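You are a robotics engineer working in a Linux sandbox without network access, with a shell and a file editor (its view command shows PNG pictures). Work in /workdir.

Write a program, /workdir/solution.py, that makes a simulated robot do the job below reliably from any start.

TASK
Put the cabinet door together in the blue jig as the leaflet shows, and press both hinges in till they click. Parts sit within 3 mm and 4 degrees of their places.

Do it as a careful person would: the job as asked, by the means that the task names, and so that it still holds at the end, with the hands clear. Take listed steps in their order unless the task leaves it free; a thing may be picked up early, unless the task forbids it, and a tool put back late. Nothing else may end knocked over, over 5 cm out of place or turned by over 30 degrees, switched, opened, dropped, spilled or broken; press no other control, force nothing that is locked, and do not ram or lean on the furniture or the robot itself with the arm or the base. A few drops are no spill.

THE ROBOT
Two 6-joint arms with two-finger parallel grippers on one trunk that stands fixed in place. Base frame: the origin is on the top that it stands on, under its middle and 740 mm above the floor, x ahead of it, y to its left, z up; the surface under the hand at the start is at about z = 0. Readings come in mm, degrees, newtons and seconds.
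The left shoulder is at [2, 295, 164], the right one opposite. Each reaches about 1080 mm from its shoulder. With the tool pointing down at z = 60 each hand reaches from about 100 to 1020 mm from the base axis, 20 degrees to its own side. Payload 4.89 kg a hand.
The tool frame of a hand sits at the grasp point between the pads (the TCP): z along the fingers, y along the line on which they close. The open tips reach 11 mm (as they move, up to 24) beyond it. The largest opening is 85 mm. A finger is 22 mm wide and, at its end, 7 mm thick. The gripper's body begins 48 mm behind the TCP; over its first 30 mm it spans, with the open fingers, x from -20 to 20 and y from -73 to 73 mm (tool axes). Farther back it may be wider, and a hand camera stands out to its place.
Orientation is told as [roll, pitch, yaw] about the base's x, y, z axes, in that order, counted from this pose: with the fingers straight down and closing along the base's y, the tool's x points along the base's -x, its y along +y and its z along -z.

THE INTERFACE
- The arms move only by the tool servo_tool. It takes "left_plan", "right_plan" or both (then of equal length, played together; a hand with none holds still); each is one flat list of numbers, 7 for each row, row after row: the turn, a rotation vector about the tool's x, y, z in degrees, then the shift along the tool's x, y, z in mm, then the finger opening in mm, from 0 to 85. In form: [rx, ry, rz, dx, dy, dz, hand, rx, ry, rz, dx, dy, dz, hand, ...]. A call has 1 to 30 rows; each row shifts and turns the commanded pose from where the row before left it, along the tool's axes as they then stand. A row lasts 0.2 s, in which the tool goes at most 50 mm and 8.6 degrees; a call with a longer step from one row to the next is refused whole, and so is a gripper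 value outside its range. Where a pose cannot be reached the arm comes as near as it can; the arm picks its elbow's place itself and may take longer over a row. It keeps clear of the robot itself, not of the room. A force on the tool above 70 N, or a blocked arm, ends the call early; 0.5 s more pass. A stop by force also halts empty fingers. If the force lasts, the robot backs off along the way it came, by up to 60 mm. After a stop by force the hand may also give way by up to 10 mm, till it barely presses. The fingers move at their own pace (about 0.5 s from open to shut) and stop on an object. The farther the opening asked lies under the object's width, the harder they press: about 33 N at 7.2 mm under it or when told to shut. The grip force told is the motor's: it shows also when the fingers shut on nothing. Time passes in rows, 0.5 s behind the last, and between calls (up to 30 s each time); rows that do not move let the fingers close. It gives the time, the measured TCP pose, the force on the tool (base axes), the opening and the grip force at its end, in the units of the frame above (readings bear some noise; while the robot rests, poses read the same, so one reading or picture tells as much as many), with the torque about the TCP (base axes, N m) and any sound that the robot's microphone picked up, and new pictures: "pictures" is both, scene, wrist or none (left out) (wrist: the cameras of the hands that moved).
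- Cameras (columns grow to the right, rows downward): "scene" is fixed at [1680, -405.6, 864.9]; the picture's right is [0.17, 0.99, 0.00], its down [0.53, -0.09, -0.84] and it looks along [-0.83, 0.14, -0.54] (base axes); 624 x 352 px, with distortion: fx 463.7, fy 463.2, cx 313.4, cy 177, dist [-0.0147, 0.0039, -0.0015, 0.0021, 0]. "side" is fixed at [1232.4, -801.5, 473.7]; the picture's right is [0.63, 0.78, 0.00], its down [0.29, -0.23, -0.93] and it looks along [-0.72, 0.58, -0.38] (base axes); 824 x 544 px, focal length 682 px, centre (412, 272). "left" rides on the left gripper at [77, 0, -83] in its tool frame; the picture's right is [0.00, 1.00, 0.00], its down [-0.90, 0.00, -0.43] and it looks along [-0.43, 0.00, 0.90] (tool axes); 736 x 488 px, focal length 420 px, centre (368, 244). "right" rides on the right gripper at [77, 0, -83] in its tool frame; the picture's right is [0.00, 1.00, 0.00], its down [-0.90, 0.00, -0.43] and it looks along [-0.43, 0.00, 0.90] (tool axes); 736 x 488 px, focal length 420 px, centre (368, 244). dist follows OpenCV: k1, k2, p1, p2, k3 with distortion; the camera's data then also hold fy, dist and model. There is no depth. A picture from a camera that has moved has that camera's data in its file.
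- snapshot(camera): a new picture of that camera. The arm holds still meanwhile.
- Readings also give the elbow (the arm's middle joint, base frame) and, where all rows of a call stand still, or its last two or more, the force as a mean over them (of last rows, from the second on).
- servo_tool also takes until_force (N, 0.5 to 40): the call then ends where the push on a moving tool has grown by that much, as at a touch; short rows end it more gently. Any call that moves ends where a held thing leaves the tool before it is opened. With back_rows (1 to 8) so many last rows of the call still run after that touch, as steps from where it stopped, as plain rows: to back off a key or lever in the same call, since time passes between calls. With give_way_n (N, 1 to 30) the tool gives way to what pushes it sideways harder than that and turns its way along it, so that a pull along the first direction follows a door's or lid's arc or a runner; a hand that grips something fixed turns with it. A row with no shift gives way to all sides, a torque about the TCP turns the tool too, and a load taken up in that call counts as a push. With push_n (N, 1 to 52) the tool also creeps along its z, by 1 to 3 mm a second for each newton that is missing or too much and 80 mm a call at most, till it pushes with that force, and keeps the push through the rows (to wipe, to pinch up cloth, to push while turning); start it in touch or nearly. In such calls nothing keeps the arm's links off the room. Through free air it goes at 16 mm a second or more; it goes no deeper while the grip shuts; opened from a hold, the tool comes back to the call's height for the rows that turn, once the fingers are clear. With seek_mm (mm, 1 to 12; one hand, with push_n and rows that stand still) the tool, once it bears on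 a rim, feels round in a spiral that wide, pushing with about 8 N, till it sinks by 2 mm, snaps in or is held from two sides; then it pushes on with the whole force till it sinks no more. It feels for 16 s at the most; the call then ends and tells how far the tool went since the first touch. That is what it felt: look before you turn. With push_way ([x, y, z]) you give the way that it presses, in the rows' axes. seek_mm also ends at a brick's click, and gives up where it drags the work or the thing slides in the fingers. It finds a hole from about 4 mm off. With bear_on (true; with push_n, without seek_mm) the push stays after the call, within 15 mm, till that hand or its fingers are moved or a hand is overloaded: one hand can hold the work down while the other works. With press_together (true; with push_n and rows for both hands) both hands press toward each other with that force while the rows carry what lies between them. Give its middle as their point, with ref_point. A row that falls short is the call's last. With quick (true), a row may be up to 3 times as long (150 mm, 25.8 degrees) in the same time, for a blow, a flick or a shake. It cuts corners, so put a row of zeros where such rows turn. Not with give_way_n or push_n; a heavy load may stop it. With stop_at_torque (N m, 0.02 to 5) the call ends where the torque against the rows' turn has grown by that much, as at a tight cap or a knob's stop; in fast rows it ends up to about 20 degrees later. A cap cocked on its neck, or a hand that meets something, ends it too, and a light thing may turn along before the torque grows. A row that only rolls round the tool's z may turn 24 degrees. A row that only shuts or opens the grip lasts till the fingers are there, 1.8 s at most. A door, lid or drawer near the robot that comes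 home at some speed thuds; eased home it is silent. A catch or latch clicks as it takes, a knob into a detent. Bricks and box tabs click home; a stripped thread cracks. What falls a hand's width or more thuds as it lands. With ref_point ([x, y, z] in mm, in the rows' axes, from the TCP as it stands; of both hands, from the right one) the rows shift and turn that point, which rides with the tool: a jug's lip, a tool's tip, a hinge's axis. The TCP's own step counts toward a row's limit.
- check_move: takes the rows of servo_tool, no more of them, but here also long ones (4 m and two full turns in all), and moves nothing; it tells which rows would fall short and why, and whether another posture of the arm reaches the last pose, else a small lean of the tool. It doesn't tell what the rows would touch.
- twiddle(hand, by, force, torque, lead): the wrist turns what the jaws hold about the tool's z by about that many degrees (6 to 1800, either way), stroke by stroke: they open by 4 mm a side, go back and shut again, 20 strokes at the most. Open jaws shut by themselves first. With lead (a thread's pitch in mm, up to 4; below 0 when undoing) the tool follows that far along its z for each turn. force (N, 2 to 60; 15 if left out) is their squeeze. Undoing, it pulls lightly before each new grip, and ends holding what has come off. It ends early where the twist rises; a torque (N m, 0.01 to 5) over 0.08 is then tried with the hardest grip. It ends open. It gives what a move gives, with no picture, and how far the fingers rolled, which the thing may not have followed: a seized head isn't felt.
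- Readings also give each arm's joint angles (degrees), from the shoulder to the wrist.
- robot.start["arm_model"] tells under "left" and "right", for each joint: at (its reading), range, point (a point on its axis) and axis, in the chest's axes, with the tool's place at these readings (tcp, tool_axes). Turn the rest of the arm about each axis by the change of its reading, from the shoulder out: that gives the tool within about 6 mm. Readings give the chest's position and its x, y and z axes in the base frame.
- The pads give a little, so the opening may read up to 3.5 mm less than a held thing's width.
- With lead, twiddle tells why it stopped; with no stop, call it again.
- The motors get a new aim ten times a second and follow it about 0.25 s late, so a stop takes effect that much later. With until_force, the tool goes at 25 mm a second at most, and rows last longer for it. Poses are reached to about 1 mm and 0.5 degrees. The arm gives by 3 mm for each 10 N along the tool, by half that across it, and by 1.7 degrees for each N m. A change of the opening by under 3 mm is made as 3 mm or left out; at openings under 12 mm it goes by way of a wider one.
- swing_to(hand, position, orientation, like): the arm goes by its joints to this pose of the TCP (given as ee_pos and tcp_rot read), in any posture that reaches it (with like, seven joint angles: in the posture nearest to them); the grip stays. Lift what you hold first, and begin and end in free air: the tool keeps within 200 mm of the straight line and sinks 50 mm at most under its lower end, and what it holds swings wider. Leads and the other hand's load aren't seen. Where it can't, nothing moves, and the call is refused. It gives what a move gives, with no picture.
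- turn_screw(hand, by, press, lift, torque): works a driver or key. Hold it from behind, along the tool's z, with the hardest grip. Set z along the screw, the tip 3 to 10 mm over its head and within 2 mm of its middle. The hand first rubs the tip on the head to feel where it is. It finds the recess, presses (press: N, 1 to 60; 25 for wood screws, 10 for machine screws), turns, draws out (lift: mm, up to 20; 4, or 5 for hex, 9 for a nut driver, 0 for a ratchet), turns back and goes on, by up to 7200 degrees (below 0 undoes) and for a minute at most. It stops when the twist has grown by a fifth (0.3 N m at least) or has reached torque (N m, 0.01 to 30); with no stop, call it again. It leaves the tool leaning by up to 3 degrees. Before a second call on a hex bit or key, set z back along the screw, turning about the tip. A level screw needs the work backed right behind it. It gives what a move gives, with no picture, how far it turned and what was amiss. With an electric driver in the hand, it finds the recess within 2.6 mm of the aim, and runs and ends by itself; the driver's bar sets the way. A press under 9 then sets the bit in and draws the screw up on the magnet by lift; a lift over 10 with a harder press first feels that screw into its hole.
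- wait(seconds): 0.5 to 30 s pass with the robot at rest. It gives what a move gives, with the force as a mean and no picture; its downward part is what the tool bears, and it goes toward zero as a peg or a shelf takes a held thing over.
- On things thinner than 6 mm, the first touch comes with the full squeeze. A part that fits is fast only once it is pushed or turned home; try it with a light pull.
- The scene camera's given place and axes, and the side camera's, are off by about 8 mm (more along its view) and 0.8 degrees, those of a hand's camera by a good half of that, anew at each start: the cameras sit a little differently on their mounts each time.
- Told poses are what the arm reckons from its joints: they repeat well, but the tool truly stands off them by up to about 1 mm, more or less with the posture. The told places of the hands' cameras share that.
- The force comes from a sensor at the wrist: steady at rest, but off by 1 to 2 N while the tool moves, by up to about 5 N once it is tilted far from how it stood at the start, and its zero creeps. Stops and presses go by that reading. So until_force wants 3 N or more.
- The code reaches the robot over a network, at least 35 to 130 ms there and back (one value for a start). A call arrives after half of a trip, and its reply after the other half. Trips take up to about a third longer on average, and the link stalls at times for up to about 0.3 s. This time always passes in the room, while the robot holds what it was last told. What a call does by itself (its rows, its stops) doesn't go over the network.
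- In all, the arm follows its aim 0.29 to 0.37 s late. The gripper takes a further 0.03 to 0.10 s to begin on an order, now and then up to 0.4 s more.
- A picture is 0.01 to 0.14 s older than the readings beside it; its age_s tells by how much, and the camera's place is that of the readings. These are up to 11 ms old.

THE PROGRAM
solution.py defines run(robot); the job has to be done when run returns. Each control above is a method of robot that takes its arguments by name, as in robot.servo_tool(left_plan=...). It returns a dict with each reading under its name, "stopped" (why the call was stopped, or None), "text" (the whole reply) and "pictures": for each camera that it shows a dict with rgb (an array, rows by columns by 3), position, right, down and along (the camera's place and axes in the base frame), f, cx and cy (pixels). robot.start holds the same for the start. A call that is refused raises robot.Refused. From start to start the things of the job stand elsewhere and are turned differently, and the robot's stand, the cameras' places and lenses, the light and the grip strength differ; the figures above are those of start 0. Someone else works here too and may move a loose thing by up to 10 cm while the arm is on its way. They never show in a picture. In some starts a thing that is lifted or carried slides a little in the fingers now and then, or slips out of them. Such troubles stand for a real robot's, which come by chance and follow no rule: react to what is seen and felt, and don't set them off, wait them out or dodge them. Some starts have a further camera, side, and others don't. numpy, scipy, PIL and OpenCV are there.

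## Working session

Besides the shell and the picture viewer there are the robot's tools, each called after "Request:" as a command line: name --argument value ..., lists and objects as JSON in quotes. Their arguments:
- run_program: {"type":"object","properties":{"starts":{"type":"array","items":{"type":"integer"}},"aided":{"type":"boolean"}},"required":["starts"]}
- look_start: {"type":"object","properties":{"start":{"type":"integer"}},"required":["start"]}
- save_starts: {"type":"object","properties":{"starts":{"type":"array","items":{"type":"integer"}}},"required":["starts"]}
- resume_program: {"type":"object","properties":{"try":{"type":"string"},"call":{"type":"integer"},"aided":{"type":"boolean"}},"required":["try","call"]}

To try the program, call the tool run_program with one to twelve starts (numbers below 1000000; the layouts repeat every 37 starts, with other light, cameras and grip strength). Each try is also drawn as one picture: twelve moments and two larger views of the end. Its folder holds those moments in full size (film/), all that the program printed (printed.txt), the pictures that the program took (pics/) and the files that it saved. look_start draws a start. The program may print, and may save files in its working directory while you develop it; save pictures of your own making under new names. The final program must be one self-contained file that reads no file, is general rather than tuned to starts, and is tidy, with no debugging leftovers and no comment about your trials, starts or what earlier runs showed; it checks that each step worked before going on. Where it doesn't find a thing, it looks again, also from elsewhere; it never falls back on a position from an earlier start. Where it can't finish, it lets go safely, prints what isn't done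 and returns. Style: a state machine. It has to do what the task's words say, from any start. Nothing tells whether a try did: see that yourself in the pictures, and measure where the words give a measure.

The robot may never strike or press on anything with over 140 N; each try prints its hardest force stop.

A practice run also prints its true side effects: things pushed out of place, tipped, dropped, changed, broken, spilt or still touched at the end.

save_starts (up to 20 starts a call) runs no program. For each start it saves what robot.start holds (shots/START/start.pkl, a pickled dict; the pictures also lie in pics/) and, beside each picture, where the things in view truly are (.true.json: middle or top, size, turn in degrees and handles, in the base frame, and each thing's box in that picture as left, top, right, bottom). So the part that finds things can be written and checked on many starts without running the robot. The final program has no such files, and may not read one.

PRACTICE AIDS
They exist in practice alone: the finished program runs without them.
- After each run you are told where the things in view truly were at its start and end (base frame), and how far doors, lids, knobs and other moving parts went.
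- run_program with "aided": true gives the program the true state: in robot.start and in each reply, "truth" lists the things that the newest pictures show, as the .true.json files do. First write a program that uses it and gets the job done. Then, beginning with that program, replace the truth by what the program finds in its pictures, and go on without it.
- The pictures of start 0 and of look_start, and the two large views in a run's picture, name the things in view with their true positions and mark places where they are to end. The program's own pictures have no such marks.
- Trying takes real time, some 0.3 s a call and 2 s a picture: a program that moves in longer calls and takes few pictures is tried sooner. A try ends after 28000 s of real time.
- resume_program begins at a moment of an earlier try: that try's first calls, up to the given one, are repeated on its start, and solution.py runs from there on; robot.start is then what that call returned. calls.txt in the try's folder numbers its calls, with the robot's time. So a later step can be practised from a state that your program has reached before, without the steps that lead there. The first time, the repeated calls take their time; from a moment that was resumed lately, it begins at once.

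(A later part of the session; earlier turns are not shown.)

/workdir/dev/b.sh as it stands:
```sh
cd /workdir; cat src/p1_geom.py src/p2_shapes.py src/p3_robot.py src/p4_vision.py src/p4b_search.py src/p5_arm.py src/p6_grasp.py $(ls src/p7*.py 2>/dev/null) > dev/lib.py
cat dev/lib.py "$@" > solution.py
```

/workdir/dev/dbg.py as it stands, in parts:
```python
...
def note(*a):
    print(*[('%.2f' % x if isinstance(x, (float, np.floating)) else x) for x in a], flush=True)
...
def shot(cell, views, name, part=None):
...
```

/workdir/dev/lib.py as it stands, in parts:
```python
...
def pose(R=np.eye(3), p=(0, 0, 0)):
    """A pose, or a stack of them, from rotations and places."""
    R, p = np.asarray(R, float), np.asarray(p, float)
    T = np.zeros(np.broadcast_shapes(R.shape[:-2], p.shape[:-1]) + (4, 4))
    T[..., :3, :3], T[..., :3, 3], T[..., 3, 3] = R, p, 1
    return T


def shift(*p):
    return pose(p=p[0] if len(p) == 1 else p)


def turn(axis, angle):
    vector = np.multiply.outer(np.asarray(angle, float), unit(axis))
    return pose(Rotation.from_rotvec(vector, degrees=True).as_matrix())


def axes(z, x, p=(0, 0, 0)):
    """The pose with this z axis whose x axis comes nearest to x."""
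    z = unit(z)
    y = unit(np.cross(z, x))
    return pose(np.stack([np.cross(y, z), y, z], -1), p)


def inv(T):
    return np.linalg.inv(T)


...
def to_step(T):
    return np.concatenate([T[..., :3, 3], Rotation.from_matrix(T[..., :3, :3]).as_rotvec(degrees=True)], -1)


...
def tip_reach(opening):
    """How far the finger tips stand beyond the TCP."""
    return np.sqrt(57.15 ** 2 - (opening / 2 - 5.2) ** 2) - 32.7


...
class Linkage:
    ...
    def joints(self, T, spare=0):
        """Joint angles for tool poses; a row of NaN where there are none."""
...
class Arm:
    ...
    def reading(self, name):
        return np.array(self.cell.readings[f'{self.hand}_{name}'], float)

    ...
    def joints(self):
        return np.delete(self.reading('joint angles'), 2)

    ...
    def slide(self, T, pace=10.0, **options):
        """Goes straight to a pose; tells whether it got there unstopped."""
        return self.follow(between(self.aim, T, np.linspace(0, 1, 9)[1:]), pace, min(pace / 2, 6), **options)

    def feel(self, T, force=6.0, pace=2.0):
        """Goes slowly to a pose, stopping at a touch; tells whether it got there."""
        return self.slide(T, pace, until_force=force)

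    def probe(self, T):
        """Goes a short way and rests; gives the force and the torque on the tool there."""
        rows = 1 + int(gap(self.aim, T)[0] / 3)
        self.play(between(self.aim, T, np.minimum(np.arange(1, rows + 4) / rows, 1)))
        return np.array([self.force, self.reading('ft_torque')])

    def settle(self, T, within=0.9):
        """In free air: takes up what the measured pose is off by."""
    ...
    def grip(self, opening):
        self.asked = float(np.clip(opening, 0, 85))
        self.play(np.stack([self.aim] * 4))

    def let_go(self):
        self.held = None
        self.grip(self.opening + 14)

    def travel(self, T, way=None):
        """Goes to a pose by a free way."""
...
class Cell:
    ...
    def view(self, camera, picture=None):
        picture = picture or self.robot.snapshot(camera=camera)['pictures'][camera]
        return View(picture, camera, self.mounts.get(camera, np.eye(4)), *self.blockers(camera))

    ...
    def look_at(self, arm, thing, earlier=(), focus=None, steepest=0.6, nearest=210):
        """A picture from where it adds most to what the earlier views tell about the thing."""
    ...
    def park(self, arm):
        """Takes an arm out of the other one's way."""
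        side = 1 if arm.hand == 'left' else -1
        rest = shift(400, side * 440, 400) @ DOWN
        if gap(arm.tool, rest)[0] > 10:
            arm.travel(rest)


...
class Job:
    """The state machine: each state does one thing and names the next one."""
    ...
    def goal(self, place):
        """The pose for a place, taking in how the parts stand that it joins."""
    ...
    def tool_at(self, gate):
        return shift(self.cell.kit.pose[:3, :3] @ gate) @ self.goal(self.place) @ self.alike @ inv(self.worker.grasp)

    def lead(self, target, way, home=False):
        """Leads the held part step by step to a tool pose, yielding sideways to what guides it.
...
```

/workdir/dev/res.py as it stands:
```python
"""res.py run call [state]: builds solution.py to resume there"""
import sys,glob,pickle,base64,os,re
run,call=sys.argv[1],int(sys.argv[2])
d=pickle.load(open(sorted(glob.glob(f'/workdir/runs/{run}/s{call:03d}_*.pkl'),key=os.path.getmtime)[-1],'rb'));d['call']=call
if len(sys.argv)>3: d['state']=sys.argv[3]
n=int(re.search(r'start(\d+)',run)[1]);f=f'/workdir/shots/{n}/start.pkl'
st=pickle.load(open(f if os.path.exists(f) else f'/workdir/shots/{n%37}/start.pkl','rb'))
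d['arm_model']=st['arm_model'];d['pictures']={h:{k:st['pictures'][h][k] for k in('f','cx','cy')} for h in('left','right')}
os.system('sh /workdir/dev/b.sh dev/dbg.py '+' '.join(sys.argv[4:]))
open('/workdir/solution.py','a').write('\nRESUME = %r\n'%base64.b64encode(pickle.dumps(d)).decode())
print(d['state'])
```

```bash
cd /workdir; cat > dev/x1.py <<'E'

def insert(self):
    cell, arm, place = self.cell, self.worker, self.place
    R = cell.kit.pose[:3, :3]
    arm.feel(self.tool_at(-place.way * (place.mouth + 1.5)))
    arm.settle(self.tool_at(-place.way * (place.mouth + 1.5)), 0.4)
    self.lead(self.tool_at(-place.way * 1.5), R @ place.way)
    arm.let_go()
    arm.feel(arm.aim @ shift(0, 0, -50), 10, 5)
    G = self.goal(place)
    cell.park(self.watcher)
    arm.grip(34)
    z = np.array([-np.cos(np.radians(30)), -np.sin(np.radians(30)), 0])
    T = G @ axes(z, np.cross(Z, z), (-13, 13, -8)) @ shift(0, 0, -tip_reach(21))
    T = min([T, T @ turn(Z, 180)], key=lambda T: np.nan_to_num(abs(arm.linkage.joints(T) - arm.joints).sum(), nan=1e9))
    arm.travel(T @ shift(0, 0, -75))
    arm.feel(T, 6, 3)
    note(arm.stopped, to_step(inv(T) @ arm.tool), arm.joints)
    v0 = cell.look_at(self.watcher, self.part, [], None, 0.1, 200)
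    v = cell.view('right')
    rest = arm.probe(arm.aim)
    def say(f, t):
        note('push', to_step(inv(T) @ arm.tool)[:3], f @ R, t @ R, arm.opening, arm.reading('gripper_force'), [l for l in cell.readings['text'].split('\n') if 'sound' in l or 'click' in l], [k for k in cell.readings if 'sound' in k])
    for o in (27, 23, 20, 17, 14, 0):
        arm.grip(o)
        say(*(np.array([arm.force, arm.reading('ft_torque')]) - rest))
    for i in range(4):
        f, t = arm.probe(shift(R @ place.way * 0.7) @ arm.aim) - rest
        say(f, t)
        if -f @ R @ Y > 11: break
    v2 = cell.view('right'); v3 = cell.view('left')
    arm.slide(T, 4)
    arm.grip(34)
    arm.feel(T @ shift(0, 0, -75), 6, 5)
    shot(cell, [v0, v3, v2], 'press')
    return None
Job.insert = insert
E
python dev/res.py 014_start1 373 insert dev/x1.py
```

```text
insert
```

Request:
resume_program --try "014_start1" --call 373

```text
start 1: the program ran to its end; ended at 960 s after 38 calls; force stops 0; side effects: none; picture: runs/018_start1/film.png
truly, at the start (base frame, mm): plain stile middle [575.0, -146.0, 41.0], turned 135.0 degrees; tenoned rail middle [781.0, -418.0, 22.0], turned 23.0 degrees; tenoned rail middle [670.0, -366.0, 22.0], turned 139.0 degrees; door panel middle [297.0, -7.0, 74.0], turned 135.0 degrees; bored stile middle [622.0, -99.0, 41.0], turned -45.0 degrees; press-in hinge middle [404.0, 7.0, 29.0], turned 120.0 degrees; press-in hinge middle [421.0, 148.0, 22.0], turned -53.0 degrees; door leaflet middle [514.0, -565.0, 133.0], turned 129.0 degrees; door jig middle [484.0, -237.0, 119.0], turned 135.0 degrees; door kit board middle [534.0, -187.0, 17.0], turned 135.0 degrees
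truly, at the end (base frame, mm): plain stile middle [506.0, -216.0, 53.0], turned 135.0 degrees; tenoned rail middle [420.0, -130.0, 134.0], turned -45.0 degrees; tenoned rail middle [591.0, -302.0, 134.0], turned 135.0 degrees; door panel middle [506.0, -216.0, 132.0], turned -45.0 degrees; bored stile middle [505.0, -216.0, 215.0], turned -45.0 degrees; press-in hinge middle [404.0, 6.0, 29.0], turned 120.0 degrees; press-in hinge middle [454.0, -146.0, 244.0], turned -45.0 degrees; door jig middle [484.0, -237.0, 119.0], turned 135.0 degrees; door kit board middle [534.0, -187.0, 17.0], turned 135.0 degrees; door leaflet middle [514.0, -565.0, 133.0], turned 129.0 degrees
STATE insert 873.40 373
lead [ -0.24 -10.26   0.41  -0.22   0.09  -0.15] [-0.28  0.71 -0.5 ] [ 0.04 -0.01 -0.03] 
lead [-0.31 -6.44  0.11 -0.22  0.11 -0.05] [-0.21  0.21 -0.1 ] [ 0.01 -0.01 -0.03] 
lead [-0.52 -3.97  0.01 -0.22  0.11 -0.05] [-0.71 -0.28  0.  ] [ 0.01 -0.04 -0.09] 
lead [-0.07 -1.77  0.71 -0.22  0.11  0.05] [-1.49 -1.48 -0.3 ] [-0.02 -0.06 -0.12] 
None [-0.48 -0.66  0.39 -0.11  0.06 -0.13] [  3.1   3.8 103.1  85.8  67.9  43.9]
push [-0.46 -0.58  0.51] [ 0.14 -0.   -0.  ] [-0.01 -0.01  0.01] 27.30 0.2 [] []
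push [-0.53 -0.37  0.48] [-0.   -0.85  0.2 ] [-0.05  0.01 -0.02] 23.00 0.4 [] []
push [-0.48  0.05  0.39] [-0.57 -2.4   0.5 ] [-0.06 -0.1  -0.  ] 22.20 4.3 [] []
push [-0.35 -0.09  0.46] [-0.42  0.14  0.3 ] [-0.01 -0.07 -0.02] 21.80 12.4 [] []
push [-0.06 -0.23  0.52] [-0.49  0.07  0.3 ] [-0.03 -0.07 -0.  ] 21.10 16.2 [] []
push [-0.06 -0.23  0.52] [-0.35  0.21  0.4 ] [-0.03 -0.07 -0.02] 21.10 25.0 [] []
push [-0.3  -0.66  0.38] [ 1.34 -2.33  0.6 ] [-0.03 -0.06 -0.  ] 21.10 25.6 [] []
push [-0.35 -0.8   0.46] [-0.5  -6.01 -0.1 ] [-0.04 -0.09 -0.02] 21.10 25.6 [] []
push [-0.41 -0.87  0.43] [ 1.34 -9.26  0.09] [-0.06 -0.06  0.  ] 21.10 25.9 [] []
push [-0.35 -0.94  0.46] [ -1.28 -11.6   -0.61] [-0.06 -0.08 -0.  ] 21.10 25.8 [] []
```

```bash
cd /workdir; ls; ls src dev runs; wc -l src/*.py dev/*.py
```

```text
dev
lay.py
pics
runs
shots
solution.py
src
start0
dev:
b.sh
base.py
bk.py
c1.py
c2.py
c3.py
c4.py
c5.py
c6.py
c7.py
cal.pkl
data.py
dbg.py
e1.py
e2.py
e3.py
fake.py
kin0.py
lib.py
m1.pkl
m1.py
m1b.pkl
m1b.py
m2.py
m3.py
m4.py
meas.py
mont.py
p1.py
p2.py
p3.py
parts.pkl
res.py
t1.py
t2.py
x1.py

runs:
003_start0
004_start22
005_start22
006_start21
007_start0
008_start1
008_start13
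008_start16
008_start19
008_start2
008_start23
008_start25
008_start26
008_start4
008_start5
008_start8
009_start1
010_start1
011_start1
012_start1
013_start1
014_start1
015_start1
016_start1
017_start1
018_start1

src:
p1_geom.py
p2_shapes.py
p3_robot.py
p4_vision.py
p4b_search.py
p5_arm.py
p6_grasp.py
p7_job.py
   186 src/p1_geom.py
    73 src/p2_shapes.py
   204 src/p3_robot.py
   249 src/p4_vision.py
   214 src/p4b_search.py
   222 src/p5_arm.py
   156 src/p6_grasp.py
   353 src/p7_job.py
    40 dev/base.py
    63 dev/bk.py
    13 dev/c1.py
    12 dev/c2.py
    12 dev/c3.py
    13 dev/c4.py
    12 dev/c5.py
    13 dev/c6.py
    12 dev/c7.py
    54 dev/data.py
    66 dev/dbg.py
    24 dev/e1.py
    38 dev/e2.py
    44 dev/e3.py
    29 dev/fake.py
    23 dev/kin0.py
  1657 dev/lib.py
    28 dev/m1.py
    11 dev/m1b.py
    23 dev/m2.py
    37 dev/m3.py
    22 dev/m4.py
    95 dev/meas.py
    15 dev/mont.py
     3 dev/p1.py
    19 dev/p2.py
    13 dev/p3.py
    11 dev/res.py
    20 dev/t1.py
    21 dev/t2.py
    37 dev/x1.py
  4137 total
```

```bash
cd /workdir; cat src/p1_geom.py src/p2_shapes.py src/p3_robot.py
```

```text
"""Assembles the cabinet door in the blue jig and presses both hinges in.

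Lengths are in mm, angles in degrees, forces in N; a pose is a 4x4 matrix.
The kit's frame lies under the middle of the green board: x along the jig,
y toward the jig's back, z up.  One hand works while the other one watches.
"""
import itertools

import cv2
import numpy as np
from scipy.spatial import ConvexHull, cKDTree
from scipy.spatial.transform import Rotation

RNG = np.random.default_rng(1)
X, Y, Z = np.eye(3)


# ---------------------------------------------------------------- geometry

def unit(v):
    v = np.asarray(v, float)
    return v / np.maximum(np.linalg.norm(v, axis=-1, keepdims=True), 1e-12)


def pose(R=np.eye(3), p=(0, 0, 0)):
    """A pose, or a stack of them, from rotations and places."""
    R, p = np.asarray(R, float), np.asarray(p, float)
    T = np.zeros(np.broadcast_shapes(R.shape[:-2], p.shape[:-1]) + (4, 4))
    T[..., :3, :3], T[..., :3, 3], T[..., 3, 3] = R, p, 1
    return T


def shift(*p):
    return pose(p=p[0] if len(p) == 1 else p)


def turn(axis, angle):
    vector = np.multiply.outer(np.asarray(angle, float), unit(axis))
    return pose(Rotation.from_rotvec(vector, degrees=True).as_matrix())


def axes(z, x, p=(0, 0, 0)):
    """The pose with this z axis whose x axis comes nearest to x."""
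    z = unit(z)
    y = unit(np.cross(z, x))
    return pose(np.stack([np.cross(y, z), y, z], -1), p)


def inv(T):
    return np.linalg.inv(T)


def moved(T, points):
    return points @ np.swapaxes(T[..., :3, :3], -1, -2) + T[..., None, :3, 3]


def from_step(step):
    """The pose of a step: a shift and a rotation vector."""
    step = np.asarray(step, float)
    return pose(Rotation.from_rotvec(step[..., 3:], degrees=True).as_matrix(), step[..., :3])


def to_step(T):
    return np.concatenate([T[..., :3, 3], Rotation.from_matrix(T[..., :3, :3]).as_rotvec(degrees=True)], -1)


def gap(A, B):
    """The distance and the angle between two poses."""
    step = to_step(inv(A) @ B)
    return np.linalg.norm(step[..., :3], axis=-1), np.linalg.norm(step[..., 3:], axis=-1)


def between(A, B, shares):
    return A @ from_step(np.multiply.outer(shares, to_step(inv(A) @ B)))


def box(x, y, z):
    return np.array(list(itertools.product(x, y, z)), float)


def prism(axis, span, outline):
    return np.array([np.insert(np.array(p, float), axis, s) for s in span for p in outline])


def ring(x, y, radius, count=24):
    a = (np.arange(count) + 0.5) * 2 * np.pi / count
    return np.c_[x + radius * np.cos(a), y + radius * np.sin(a)]


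def spaced(a, b, step):
    """Points along the line from a to b."""
    n = max(1, int(round(np.linalg.norm(np.subtract(b, a)) / step)))
    return a + np.outer((np.arange(n) + 0.5) / n, np.subtract(b, a))


class Solids:
    """A union of convex solids, each given by the planes of its faces."""

    def __init__(self, faces):
        self.faces = list(faces)
        self.planes = np.vstack(self.faces)
        self.first = np.cumsum([0] + [len(f) for f in self.faces[:-1]])

    @classmethod
    def around(cls, clouds):
        return cls(np.unique(ConvexHull(c).equations.round(5), axis=0) for c in clouds)

    def at(self, T):
        back = inv(T)
        return Solids(f @ back for f in self.faces)

    def __add__(self, other):
        return Solids(self.faces + other.faces)

    def near(self, points, reach):
        """Only the solids that come within reach of the points."""
        close = [f for f in self.faces if (points @ f[:, :3].T + f[:, 3]).max(1).min() < reach]
        return Solids(close or self.faces[:1])

    def distance(self, points):
        """How far the points lie outside (at least), or inside if negative."""
        flat = points.reshape(-1, 3).astype(np.float32).T
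        least = np.full(flat.shape[1], np.inf, np.float32)
        for f in self.faces:
            f = f.astype(np.float32)
            np.minimum(least, (f[:, :3] @ flat + f[:, 3:]).max(0), out=least)
        return least.reshape(points.shape[:-1])

    def hit(self, origin, rays, grown=0.0):
        """Per ray: the share of its length at which it enters a solid, and which solid."""
        rays = rays.astype(np.float32).T
        nearest = np.full(rays.shape[1], np.inf, np.float32)
        which = np.full(rays.shape[1], -1)
        for i, f in enumerate(self.faces):
            slope = f[:, :3].astype(np.float32) @ rays
            slope[slope == 0] = 1e-9
            t = (grown - f[:, :3] @ origin - f[:, 3]).astype(np.float32)[:, None] / slope
            enter = np.where(slope < 0, t, 0).max(0)
            met = (enter < np.where(slope > 0, t, np.inf).min(0)) & (enter < nearest)
            nearest[met], which[met] = enter[met], i
        return nearest, which


class Shape:
    """A thing's solids, with points on its edges and on its faces.

    marks are outlines that show on a face: (corner points, the face's normal).
    """

    def __init__(self, clouds, step, marks=()):
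        self.solids = Solids.around(clouds)
        self.corners = np.vstack(clouds)
        rows = []
        for cloud in clouds:
            hull = ConvexHull(cloud)
            normals = hull.equations[:, :3]
            for i, k in itertools.product(range(len(normals)), range(3)):
                j = hull.neighbors[i, k]
                if j > i and normals[i] @ normals[j] < 0.95:
                    a, b = cloud[np.delete(hull.simplices[i], k)]
                    rows += [(p, unit(b - a), normals[i], normals[j]) for p in spaced(a, b, step)]
        rows = np.array(rows)
        a = np.arange(24)[:, None] * np.pi / 12 + 0.1
        across = np.cross(rows[:, 1], rows[:, 2])
        around = rows[:, None, 0] + 0.1 * (rows[:, None, 2] * np.cos(a) + across[:, None] * np.sin(a))
        filled = (self.solids.distance(around) < 0).mean(1)
        rows = list(rows[(abs(filled - 0.5) > 0.02) & (filled < 0.9)])
        for outline, normal in marks:
            for a, b in zip(outline, np.roll(outline, 1, 0)):
                rows += [(p, unit(b - a), normal, normal) for p in spaced(a, b, step)]
        rows = np.array(rows, float)
        self.edges, self.tangents, self.sides = rows[:, 0], rows[:, 1], rows[:, 2:]
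        self.skin, self.normals = self._cover(clouds)
        self.middle = (self.corners.min(0) + self.corners.max(0)) / 2
        self.outline = RNG.permutation(len(rows))
        self.step, self.weights = step, np.ones(len(rows))

    def _cover(self, clouds, count=600):
        hulls = [ConvexHull(c) for c in clouds]
        triangles = np.vstack([h.points[h.simplices] for h in hulls])
        normals = np.vstack([h.equations[:, :3] for h in hulls])
        area = np.linalg.norm(np.cross(*(triangles[:, 1:] - triangles[:, :1]).swapaxes(0, 1)), axis=1)
        pick = RNG.choice(len(area), count, p=area / area.sum())
        points = np.einsum('nk,nkj->nj', RNG.dirichlet([1, 1, 1], count), triangles[pick])
        outer = self.solids.distance(points + 0.3 * normals[pick]) > 0
        return points[outer], normals[pick][outer]


# ---------------------------------------------------------------- the kit

SIDES = (-1, 1)
DOOR_Y = 40.0            # the door's middle plane in the jig
BOARD_Z = 12.0
SLOT_Z = 24.0            # the floor of the jig's slot
BORE_X, BORE_Z = 85.0, 6.0
PANEL_CLIPS = shift(295, DOOR_Y, 73.5)


def kit_solids():
    """The board, the jig, and the dark holders on the board: hinge holder, rail rack, panel clips."""
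    y = DOOR_Y
    board = [box((-410, 410), (-160, 160), (0, 12))]
    jig = [np.vstack([box((-175, 175), (8, 133), (12, 22.5)), box((-173.5, 173.5), (9.5, 131.5), (SLOT_Z,))])]
    holders = [box((195, 365), (-140, -84.5), (12, 26)), box((195, 365), (-52.5, -44.5), (12, 28))]
    for s in SIDES:
        jig += [prism(0, (-168.5, 168.5), [(y + s * 9.9, SLOT_Z), (y + s * 22, SLOT_Z), (y + s * 22, 52.3),
                                           (y + s * 12.9, 52.3), (y + s * 9.9, 46)]),
                prism(1, (y - 22, y + 9.9), [(s * 150.5, SLOT_Z), (s * 168.5, SLOT_Z), (s * 168.5, 124.2),
                                             (s * 154.5, 124.2), (s * 150.5, 116)]),
                prism(0, (s * 141, s * 168.5), [(y + 9.9, SLOT_Z), (110, SLOT_Z), (64, 226.4),
                                                (y + 13.9, 226.4), (y + 9.9, 218)])]
        holders += [box((-365, -195), (-90 + s * 4.5, -90 + s * 25), (12, 26.3))]
        holders += [box((x - 9, x + 9), (y + s * 3.5, y + s * 17.5), (12, 34)) for x in (225, 365)]
    return board, jig, holders


def stile_shape(groove, bored):
    """x runs along it, y through it; the groove lies toward z times groove."""
    clouds = [box((-150, 150), (-9.5, 9.5), (-28.5 * groove, 19 * groove))]
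    clouds += [box((-150, 150), (s * 3.4, s * 9.5), (19 * groove, 28.5 * groove)) for s in SIDES]
    marks = []
    for s in SIDES if bored else ():
        holes = [ring(s * BORE_X, BORE_Z, 17.5)] + [ring(s * BORE_X + d, BORE_Z - 9.5, 4, 8) for d in (-22.5, 22.5)]
        marks += [(prism(1, (-9.5,), hole), -Y) for hole in holes]
    shape = Shape(clouds, 4, marks)
    shape.weights[(shape.sides[:, 0] == shape.sides[:, 1]).all(1)] = 3
    return shape


def rail_shape():
    """z runs along it, y through it; the groove lies toward -x."""
    clouds = [box((-19, 28.5), (-9.5, 9.5), (-53, 53))]
    for s in SIDES:
        clouds += [box((-28.5, -19), (s * 3.4, s * 9.5), (-53, 53)),
                   box((-19, 28.4), (-3, 3), (s * 53, s * 61.6))]
    shape = Shape(clouds, 2.5)
    # The tenons' ends tell on which side the groove lies.
    shape.weights[(abs(shape.edges[:, 2]) > 53.5) & (abs(shape.edges[:, 0]) > 18.5)] = 5
    return shape


def hinge_shape():
    """The origin is the cup's middle under the flange; x runs along the arm, z out of the door."""
    clouds = [prism(2, (-11.5, 0), ring(0, 0, 17, 20)),
              prism(2, (0, 1.2), ring(0, 0, 18.3, 24)),
              box((-17.8, -1.4), (-31, 31), (0, 1.2)),
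              box((-0.3, 13), (-5, 5), (1.2, 11.3)),
              np.vstack([box((12.6, 63.6), (-7.9, 7.9), (2.5, 14.5)), box((13.8, 62.6), (-6.2, 6.2), (17,))])]
    clouds += [prism(2, (-11, 0), ring(-9.5, s * 22.5, 3.7, 8)) for s in SIDES]
    patch = prism(2, (1.2,), [(-10, -10), (-10, 10), (14, 10), (14, -10)])
    return Shape(clouds, 2, [(patch, Z)])


KIT = Shape(sum(kit_solids(), []), 7)
KIT_COLOURS = np.repeat(np.arange(3), [len(group) for group in kit_solids()])
SHAPES = {'plain stile': stile_shape(1, False), 'bored stile': stile_shape(-1, True), 'rail': rail_shape(),
          'panel': Shape([box((-101.5, 101.5), (-2.8, 2.8), (-61.5, 61.5))], 4), 'hinge': hinge_shape()}
TABLE = Solids([np.array([[0, 0, 1.0, 0], [0, -1, 0, -215]])])
LEAFLET_SPACE = Solids.around([prism(0, (-620, 10), [(160, 0), (290, 270), (640, 270), (640, 0)])])


# ---------------------------------------------------------------- the robot's build

HANDS = ('left', 'right')
DOWN = np.diag([-1.0, 1, -1, 1])
MIRROR = np.diag([1.0, -1, 1, 1])
CAMERA = axes((-0.4288, 0, 0.9034), Y, (77, 0, -83))
UPPER_ARM, FOREARM, SIDESTEP, WRIST, TOOL = 425.0, 392.0, 134.0, 100.0, 242.0
# Joint ranges, narrowed to one posture that stays off the singular ones.
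JOINT_LOW = np.array([-120, -60, 6, -64, 12, -173.0])
JOINT_HIGH = np.array([120, 108, 160, 254, 168, 173.0])
JOINT_SPARE = np.array([4, 4, 8, 4, 4, 5.0])    # what a pose to work in keeps from their ends
TRUNK = np.array([(0, 0, z, 75.0) for z in range(0, 900, 60)])


def other(hand):
    return HANDS[hand == 'left']


def tip_reach(opening):
    """How far the finger tips stand beyond the TCP."""
    return np.sqrt(57.15 ** 2 - (opening / 2 - 5.2) ** 2) - 32.7


def gripper_clouds(opening):
    y, z = opening / 2, tip_reach(opening)
    clouds = [prism(0, (-19, 19), [(-20, -48), (20, -48), (44, -82), (38, -102), (-38, -102), (-44, -82)])]
    for s in SIDES:
        clouds += [box((-11, 11), (s * y, s * (y + 7.3)), (z - 37.5, z)),
                   box((-8, 8), (s * (y + 7), s * (y + 13.5)), (z - 38, z - 6)),
                   prism(0, (-19, 19), [(s * (y + 1), z - 38), (s * (y + 14), z - 38), (s * (y + 32), z - 45),
                                        (s * (65 + opening / 10), -72), (s * 40, -88), (s * 7, -80)])]
    return clouds


def gripper_balls(opening):
    """Balls (place, radius) that fill the gripper and its camera, in the tool's frame."""
    y, z = opening / 2, tip_reach(opening)
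    balls = [(0, 0, -h, 42) for h in (120, 150, 180)] + [(84, 0, -99, 24), (55, 0, -114, 13), (-41, 0, -101, 28)]
    for s in SIDES:
        balls += [(x, s * (y + 3.6), z - h, 3.7) for x in (-7.5, 0, 7.5) for h in (3.3, 9, 16, 24, 33)]
        balls += [(x, s * (y + 9.5), z - h, 4.3) for x in (-4, 4) for h in (10, 17, 24, 31)]
        inner = np.linspace((y + 7.5, z - 44), (13, -72), 4)
        outer = np.linspace((y + 23, z - 51), (57 + opening / 10, -70), 4)
        balls += [(x, s * a, b, 8.5) for x in (-11, 11) for a, b in np.vstack([inner, outer])]
        balls += [(0, s * 8, -66, 19), (0, s * 30, -84, 21)]
    return np.array(balls, float)


class Linkage:
    """The kinematics of one arm; the left one is the right one's mirror image."""

    def __init__(self, hand, start):
        self.flip = MIRROR if hand == 'left' else np.eye(4)
        foot = np.add(start['chest position'], start['arm_model'][hand]['point'][0])
        self.base = self.flip[:3, :3] @ foot

    def _frames(self, q):
        q = np.atleast_2d(q)
        turret = shift(self.base) @ turn(Z, q[:, 0])
        upper = turret @ turn(Y, q[:, 1])
        fore = upper @ shift(0, 0, UPPER_ARM) @ turn(Y, q[:, 2])
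        wrist = fore @ shift(0, SIDESTEP, FOREARM) @ turn(Y, -q[:, 3])
        tool = wrist @ shift(WRIST, 0, 0) @ turn(X, 90 - q[:, 4]) @ turn(Z, -q[:, 5]) @ DOWN @ shift(0, 0, TOOL)
        return turret, upper, fore, wrist, tool

    def tool(self, q):
        return self.flip @ self._frames(q)[-1] @ self.flip

    def balls(self, q):
        """Balls that fill the links: foot 4, upper arm 10, forearm 12, wrist 8."""
        links = ([(0, 0, -110, 70), (0, 0, -50, 66), (0, 0, 15, 66), (0, 70, 0, 64)],
                 [(0, 138, h, 50) for h in range(70, 360, 56)]
                 + [(0, 150, 0, 70), (0, 150, UPPER_ARM, 70), (0, 80, UPPER_ARM, 62), (0, 20, UPPER_ARM, 62)],
                 [(0, 7, h, 44) for h in range(55, 360, 38)] + [(0, y, FOREARM, 46) for y in (-22, 15, 55, 95)],
                 [(x, 0, 0, 46) for x in (-25, 10, 45, 75)],
                 [(0, 0, -h, 45) for h in (210, 240, 260, 275)])
        rows = []
        for T, link in zip(self._frames(q), map(np.array, links)):
            places = moved(self.flip @ T, link[:, :3])
            rows.append(np.concatenate([places, np.broadcast_to(link[:, 3:], places.shape[:2] + (1,))], -1))
        return np.concatenate(rows, 1)

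    def joints(self, T, spare=0):
        """Joint angles for tool poses; a row of NaN where there are none."""
        T = (self.flip @ T @ self.flip).reshape(-1, 4, 4)
        w = T[:, :3, 3] - TOOL * T[:, :3, 2] - self.base
        with np.errstate(invalid='ignore'):
            reach = np.hypot(w[:, 0], w[:, 1])
            q0 = np.arctan2(w[:, 1], w[:, 0]) - np.arcsin(SIDESTEP / reach)
            M = turn(Z, -np.degrees(np.nan_to_num(q0))) @ T @ DOWN
            pitch = np.arctan2(M[:, 0, 2], M[:, 2, 2])
            x = np.sqrt(reach ** 2 - SIDESTEP ** 2) - WRIST * np.cos(pitch)
            z = w[:, 2] + WRIST * np.sin(pitch)
            q2 = np.arccos((x * x + z * z - UPPER_ARM ** 2 - FOREARM ** 2) / (2 * UPPER_ARM * FOREARM))
            q1 = np.arctan2(x, z) - np.arctan2(FOREARM * np.sin(q2), UPPER_ARM + FOREARM * np.cos(q2))
            q = np.degrees(np.c_[q0, q1, q2, q1 + q2 - pitch, np.arccos(np.clip(-M[:, 1, 2], -1, 1)),
                                 -np.arctan2(M[:, 1, 0], M[:, 1, 1])])
        q[:, 3] = (q[:, 3] + 90) % 360 - 90
        q[~((q >= JOINT_LOW + spare) & (q <= JOINT_HIGH - spare)).all(1)] = np.nan
        return q


def ball_gap(a, b):
    """The least gap between two sets of balls, for each row of the first."""
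    apart = np.linalg.norm(a[..., :, None, :3] - b[..., None, :, :3], axis=-1)
    return (apart - a[..., :, None, 3] - b[..., None, :, 3]).min((-1, -2))


class Space:
    """The room that one arm has among the things and beside the other arm."""

    LINK_MARGIN = 6.0

    def __init__(self, linkage, solids, neighbour, opening, load=None, kit=None):
        self.linkage, self.solids, self.kit = linkage, solids, kit
        self.neighbour = np.vstack([neighbour, TRUNK])
        self.hand = gripper_balls(opening)
        self.load = np.zeros((0, 4)) if load is None else np.c_[load, np.zeros(len(load))]

    def clearance(self, q):
        """The least gap to anything for each row of joint angles; -99 for a row of NaN."""
        q = np.atleast_2d(q)
        gaps = np.full(len(q), -99.0)
        valid = ~np.isnan(q).any(1)
        if not valid.any():
            return gaps
        links, T = self.linkage.balls(q[valid]), self.linkage.tool(q[valid])
        ridden = np.vstack([self.hand, self.load])
        hand = np.concatenate([moved(T, ridden[:, :3]), np.tile(ridden[:, 3:], (len(T), 1, 1))], -1)
        free = np.concatenate([links[:, 4:] + [0, 0, 0, self.LINK_MARGIN], hand], 1)
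        things = (self.solids.distance(free[..., :3]) - free[..., 3]).min(1)
        coarse = np.concatenate([links[:, 4:], hand[:, :6], hand[:, 6::4]], 1)
        robot = np.minimum(ball_gap(coarse, self.neighbour), ball_gap(coarse[:, 18:], links[:, :14]))
        robot = np.minimum(robot, ball_gap(coarse[:, 30:], links[:, 14:23]))
        gaps[valid] = np.minimum(things, np.where(robot > 22, np.inf, robot - 22))
        if len(self.load) and self.kit is not None:
            middle = moved(inv(self.kit) @ T, self.load[:, :3].mean(0)[None])[:, 0]
            gaps[np.flatnonzero(valid)[middle[:, 1] < -215]] = -99
        return gaps

    def line(self, A, B):
        """Joint angles along the tool's straight way from A to B, or None."""
        distance, angle = gap(A, B)
        q = self.linkage.joints(between(A, B, np.linspace(0, 1, 2 + int(max(distance / 6, angle / 2)))))
        return None if np.isnan(q).any() or abs(np.diff(q, axis=0)).max() > 20 else q

    @staticmethod
    def sweep(a, b):
        return np.linspace(a, b, 2 + int(np.max(abs(b - a) / [0.7, 0.7, 0.8, 2, 2, 4])))

    def is_free(self, path, margin):
        return (path is not None and self.clearance(path[::8]).min() >= margin
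                and self.clearance(path).min() >= margin)

    def crossings(self, A, B):
        """Ways from A to B: straight, straight with the wrist unwinding, and by the joints."""
        yield self.line(A, B)
        a, b = self.linkage.joints(np.stack([A, B]))
        if not np.isnan(a + b).any():
            sweep = self.sweep(a, b)
            T = self.linkage.tool(sweep)
            T[:, :3, 3] = np.linspace(A[:3, 3], B[:3, 3], len(T))
            q = self.linkage.joints(T)
            if not np.isnan(q).any() and abs(np.diff(q, axis=0)).max() < 20:
                yield q
            yield sweep

    def route(self, A, B, margin=12.0):
        """A free way between two tool poses, as low as it can be, or None."""
        ends = self.linkage.joints(np.stack([A, B]), -JOINT_SPARE / 2).clip(JOINT_LOW + 0.1, JOINT_HIGH - 0.1)
        if np.isnan(ends).any():
            return None
        A, B = self.linkage.tool(ends)
        tight = np.minimum(self.clearance(ends) - 1, margin)
        low, high = sorted([A[2, 3], B[2, 3]])
        for level in [0] + [z for z in np.arange(low + 30, 460, 35) if z > high - 200]:
            over_a, over_b = (shift(0, 0, max(level - T[2, 3], 0)) @ T for T in (A, B))
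            up, down = self.line(A, over_a), self.line(over_b, B)
            if self.is_free(up, tight[0]) and self.is_free(down, tight[1]):
                need = min(margin, *(self.clearance(np.stack([up[-1], down[0]])) - 1)) if level == 0 else margin
                for across in self.crossings(over_a, over_b):
                    if self.is_free(across, need):
                        return np.vstack([up, across, down])
        return self.wander(*ends, tight.min())

    def wander(self, a, b, margin):
        """A free way by the joints over one or two random stops, or None."""
        middle = (a + b) / 2 - [0, 12, 5, 0, 0, 0]
        stops = np.clip(middle + RNG.normal(size=(150, 6)) * [22, 18, 22, 35, 25, 50], JOINT_LOW, JOINT_HIGH)
        stops = stops[self.clearance(stops) > margin + 10]
        stops = stops[np.argsort((abs(stops - a) + abs(stops - b)).sum(1))][:40]
        from_a, to_b = [], []
        for q in stops:
            if self.is_free(self.sweep(a, q), margin):
                from_a.append(q)
            if self.is_free(self.sweep(q, b), margin):
                to_b.append(q)
        pairs = sorted(itertools.product(from_a, to_b), key=lambda pair: abs(pair[0] - pair[1]).sum())
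        for p, q in pairs[:30]:
            if self.is_free(self.sweep(p, q), margin):
                return np.vstack([self.sweep(a, p), self.sweep(p, q), self.sweep(q, b)])
        return None
```

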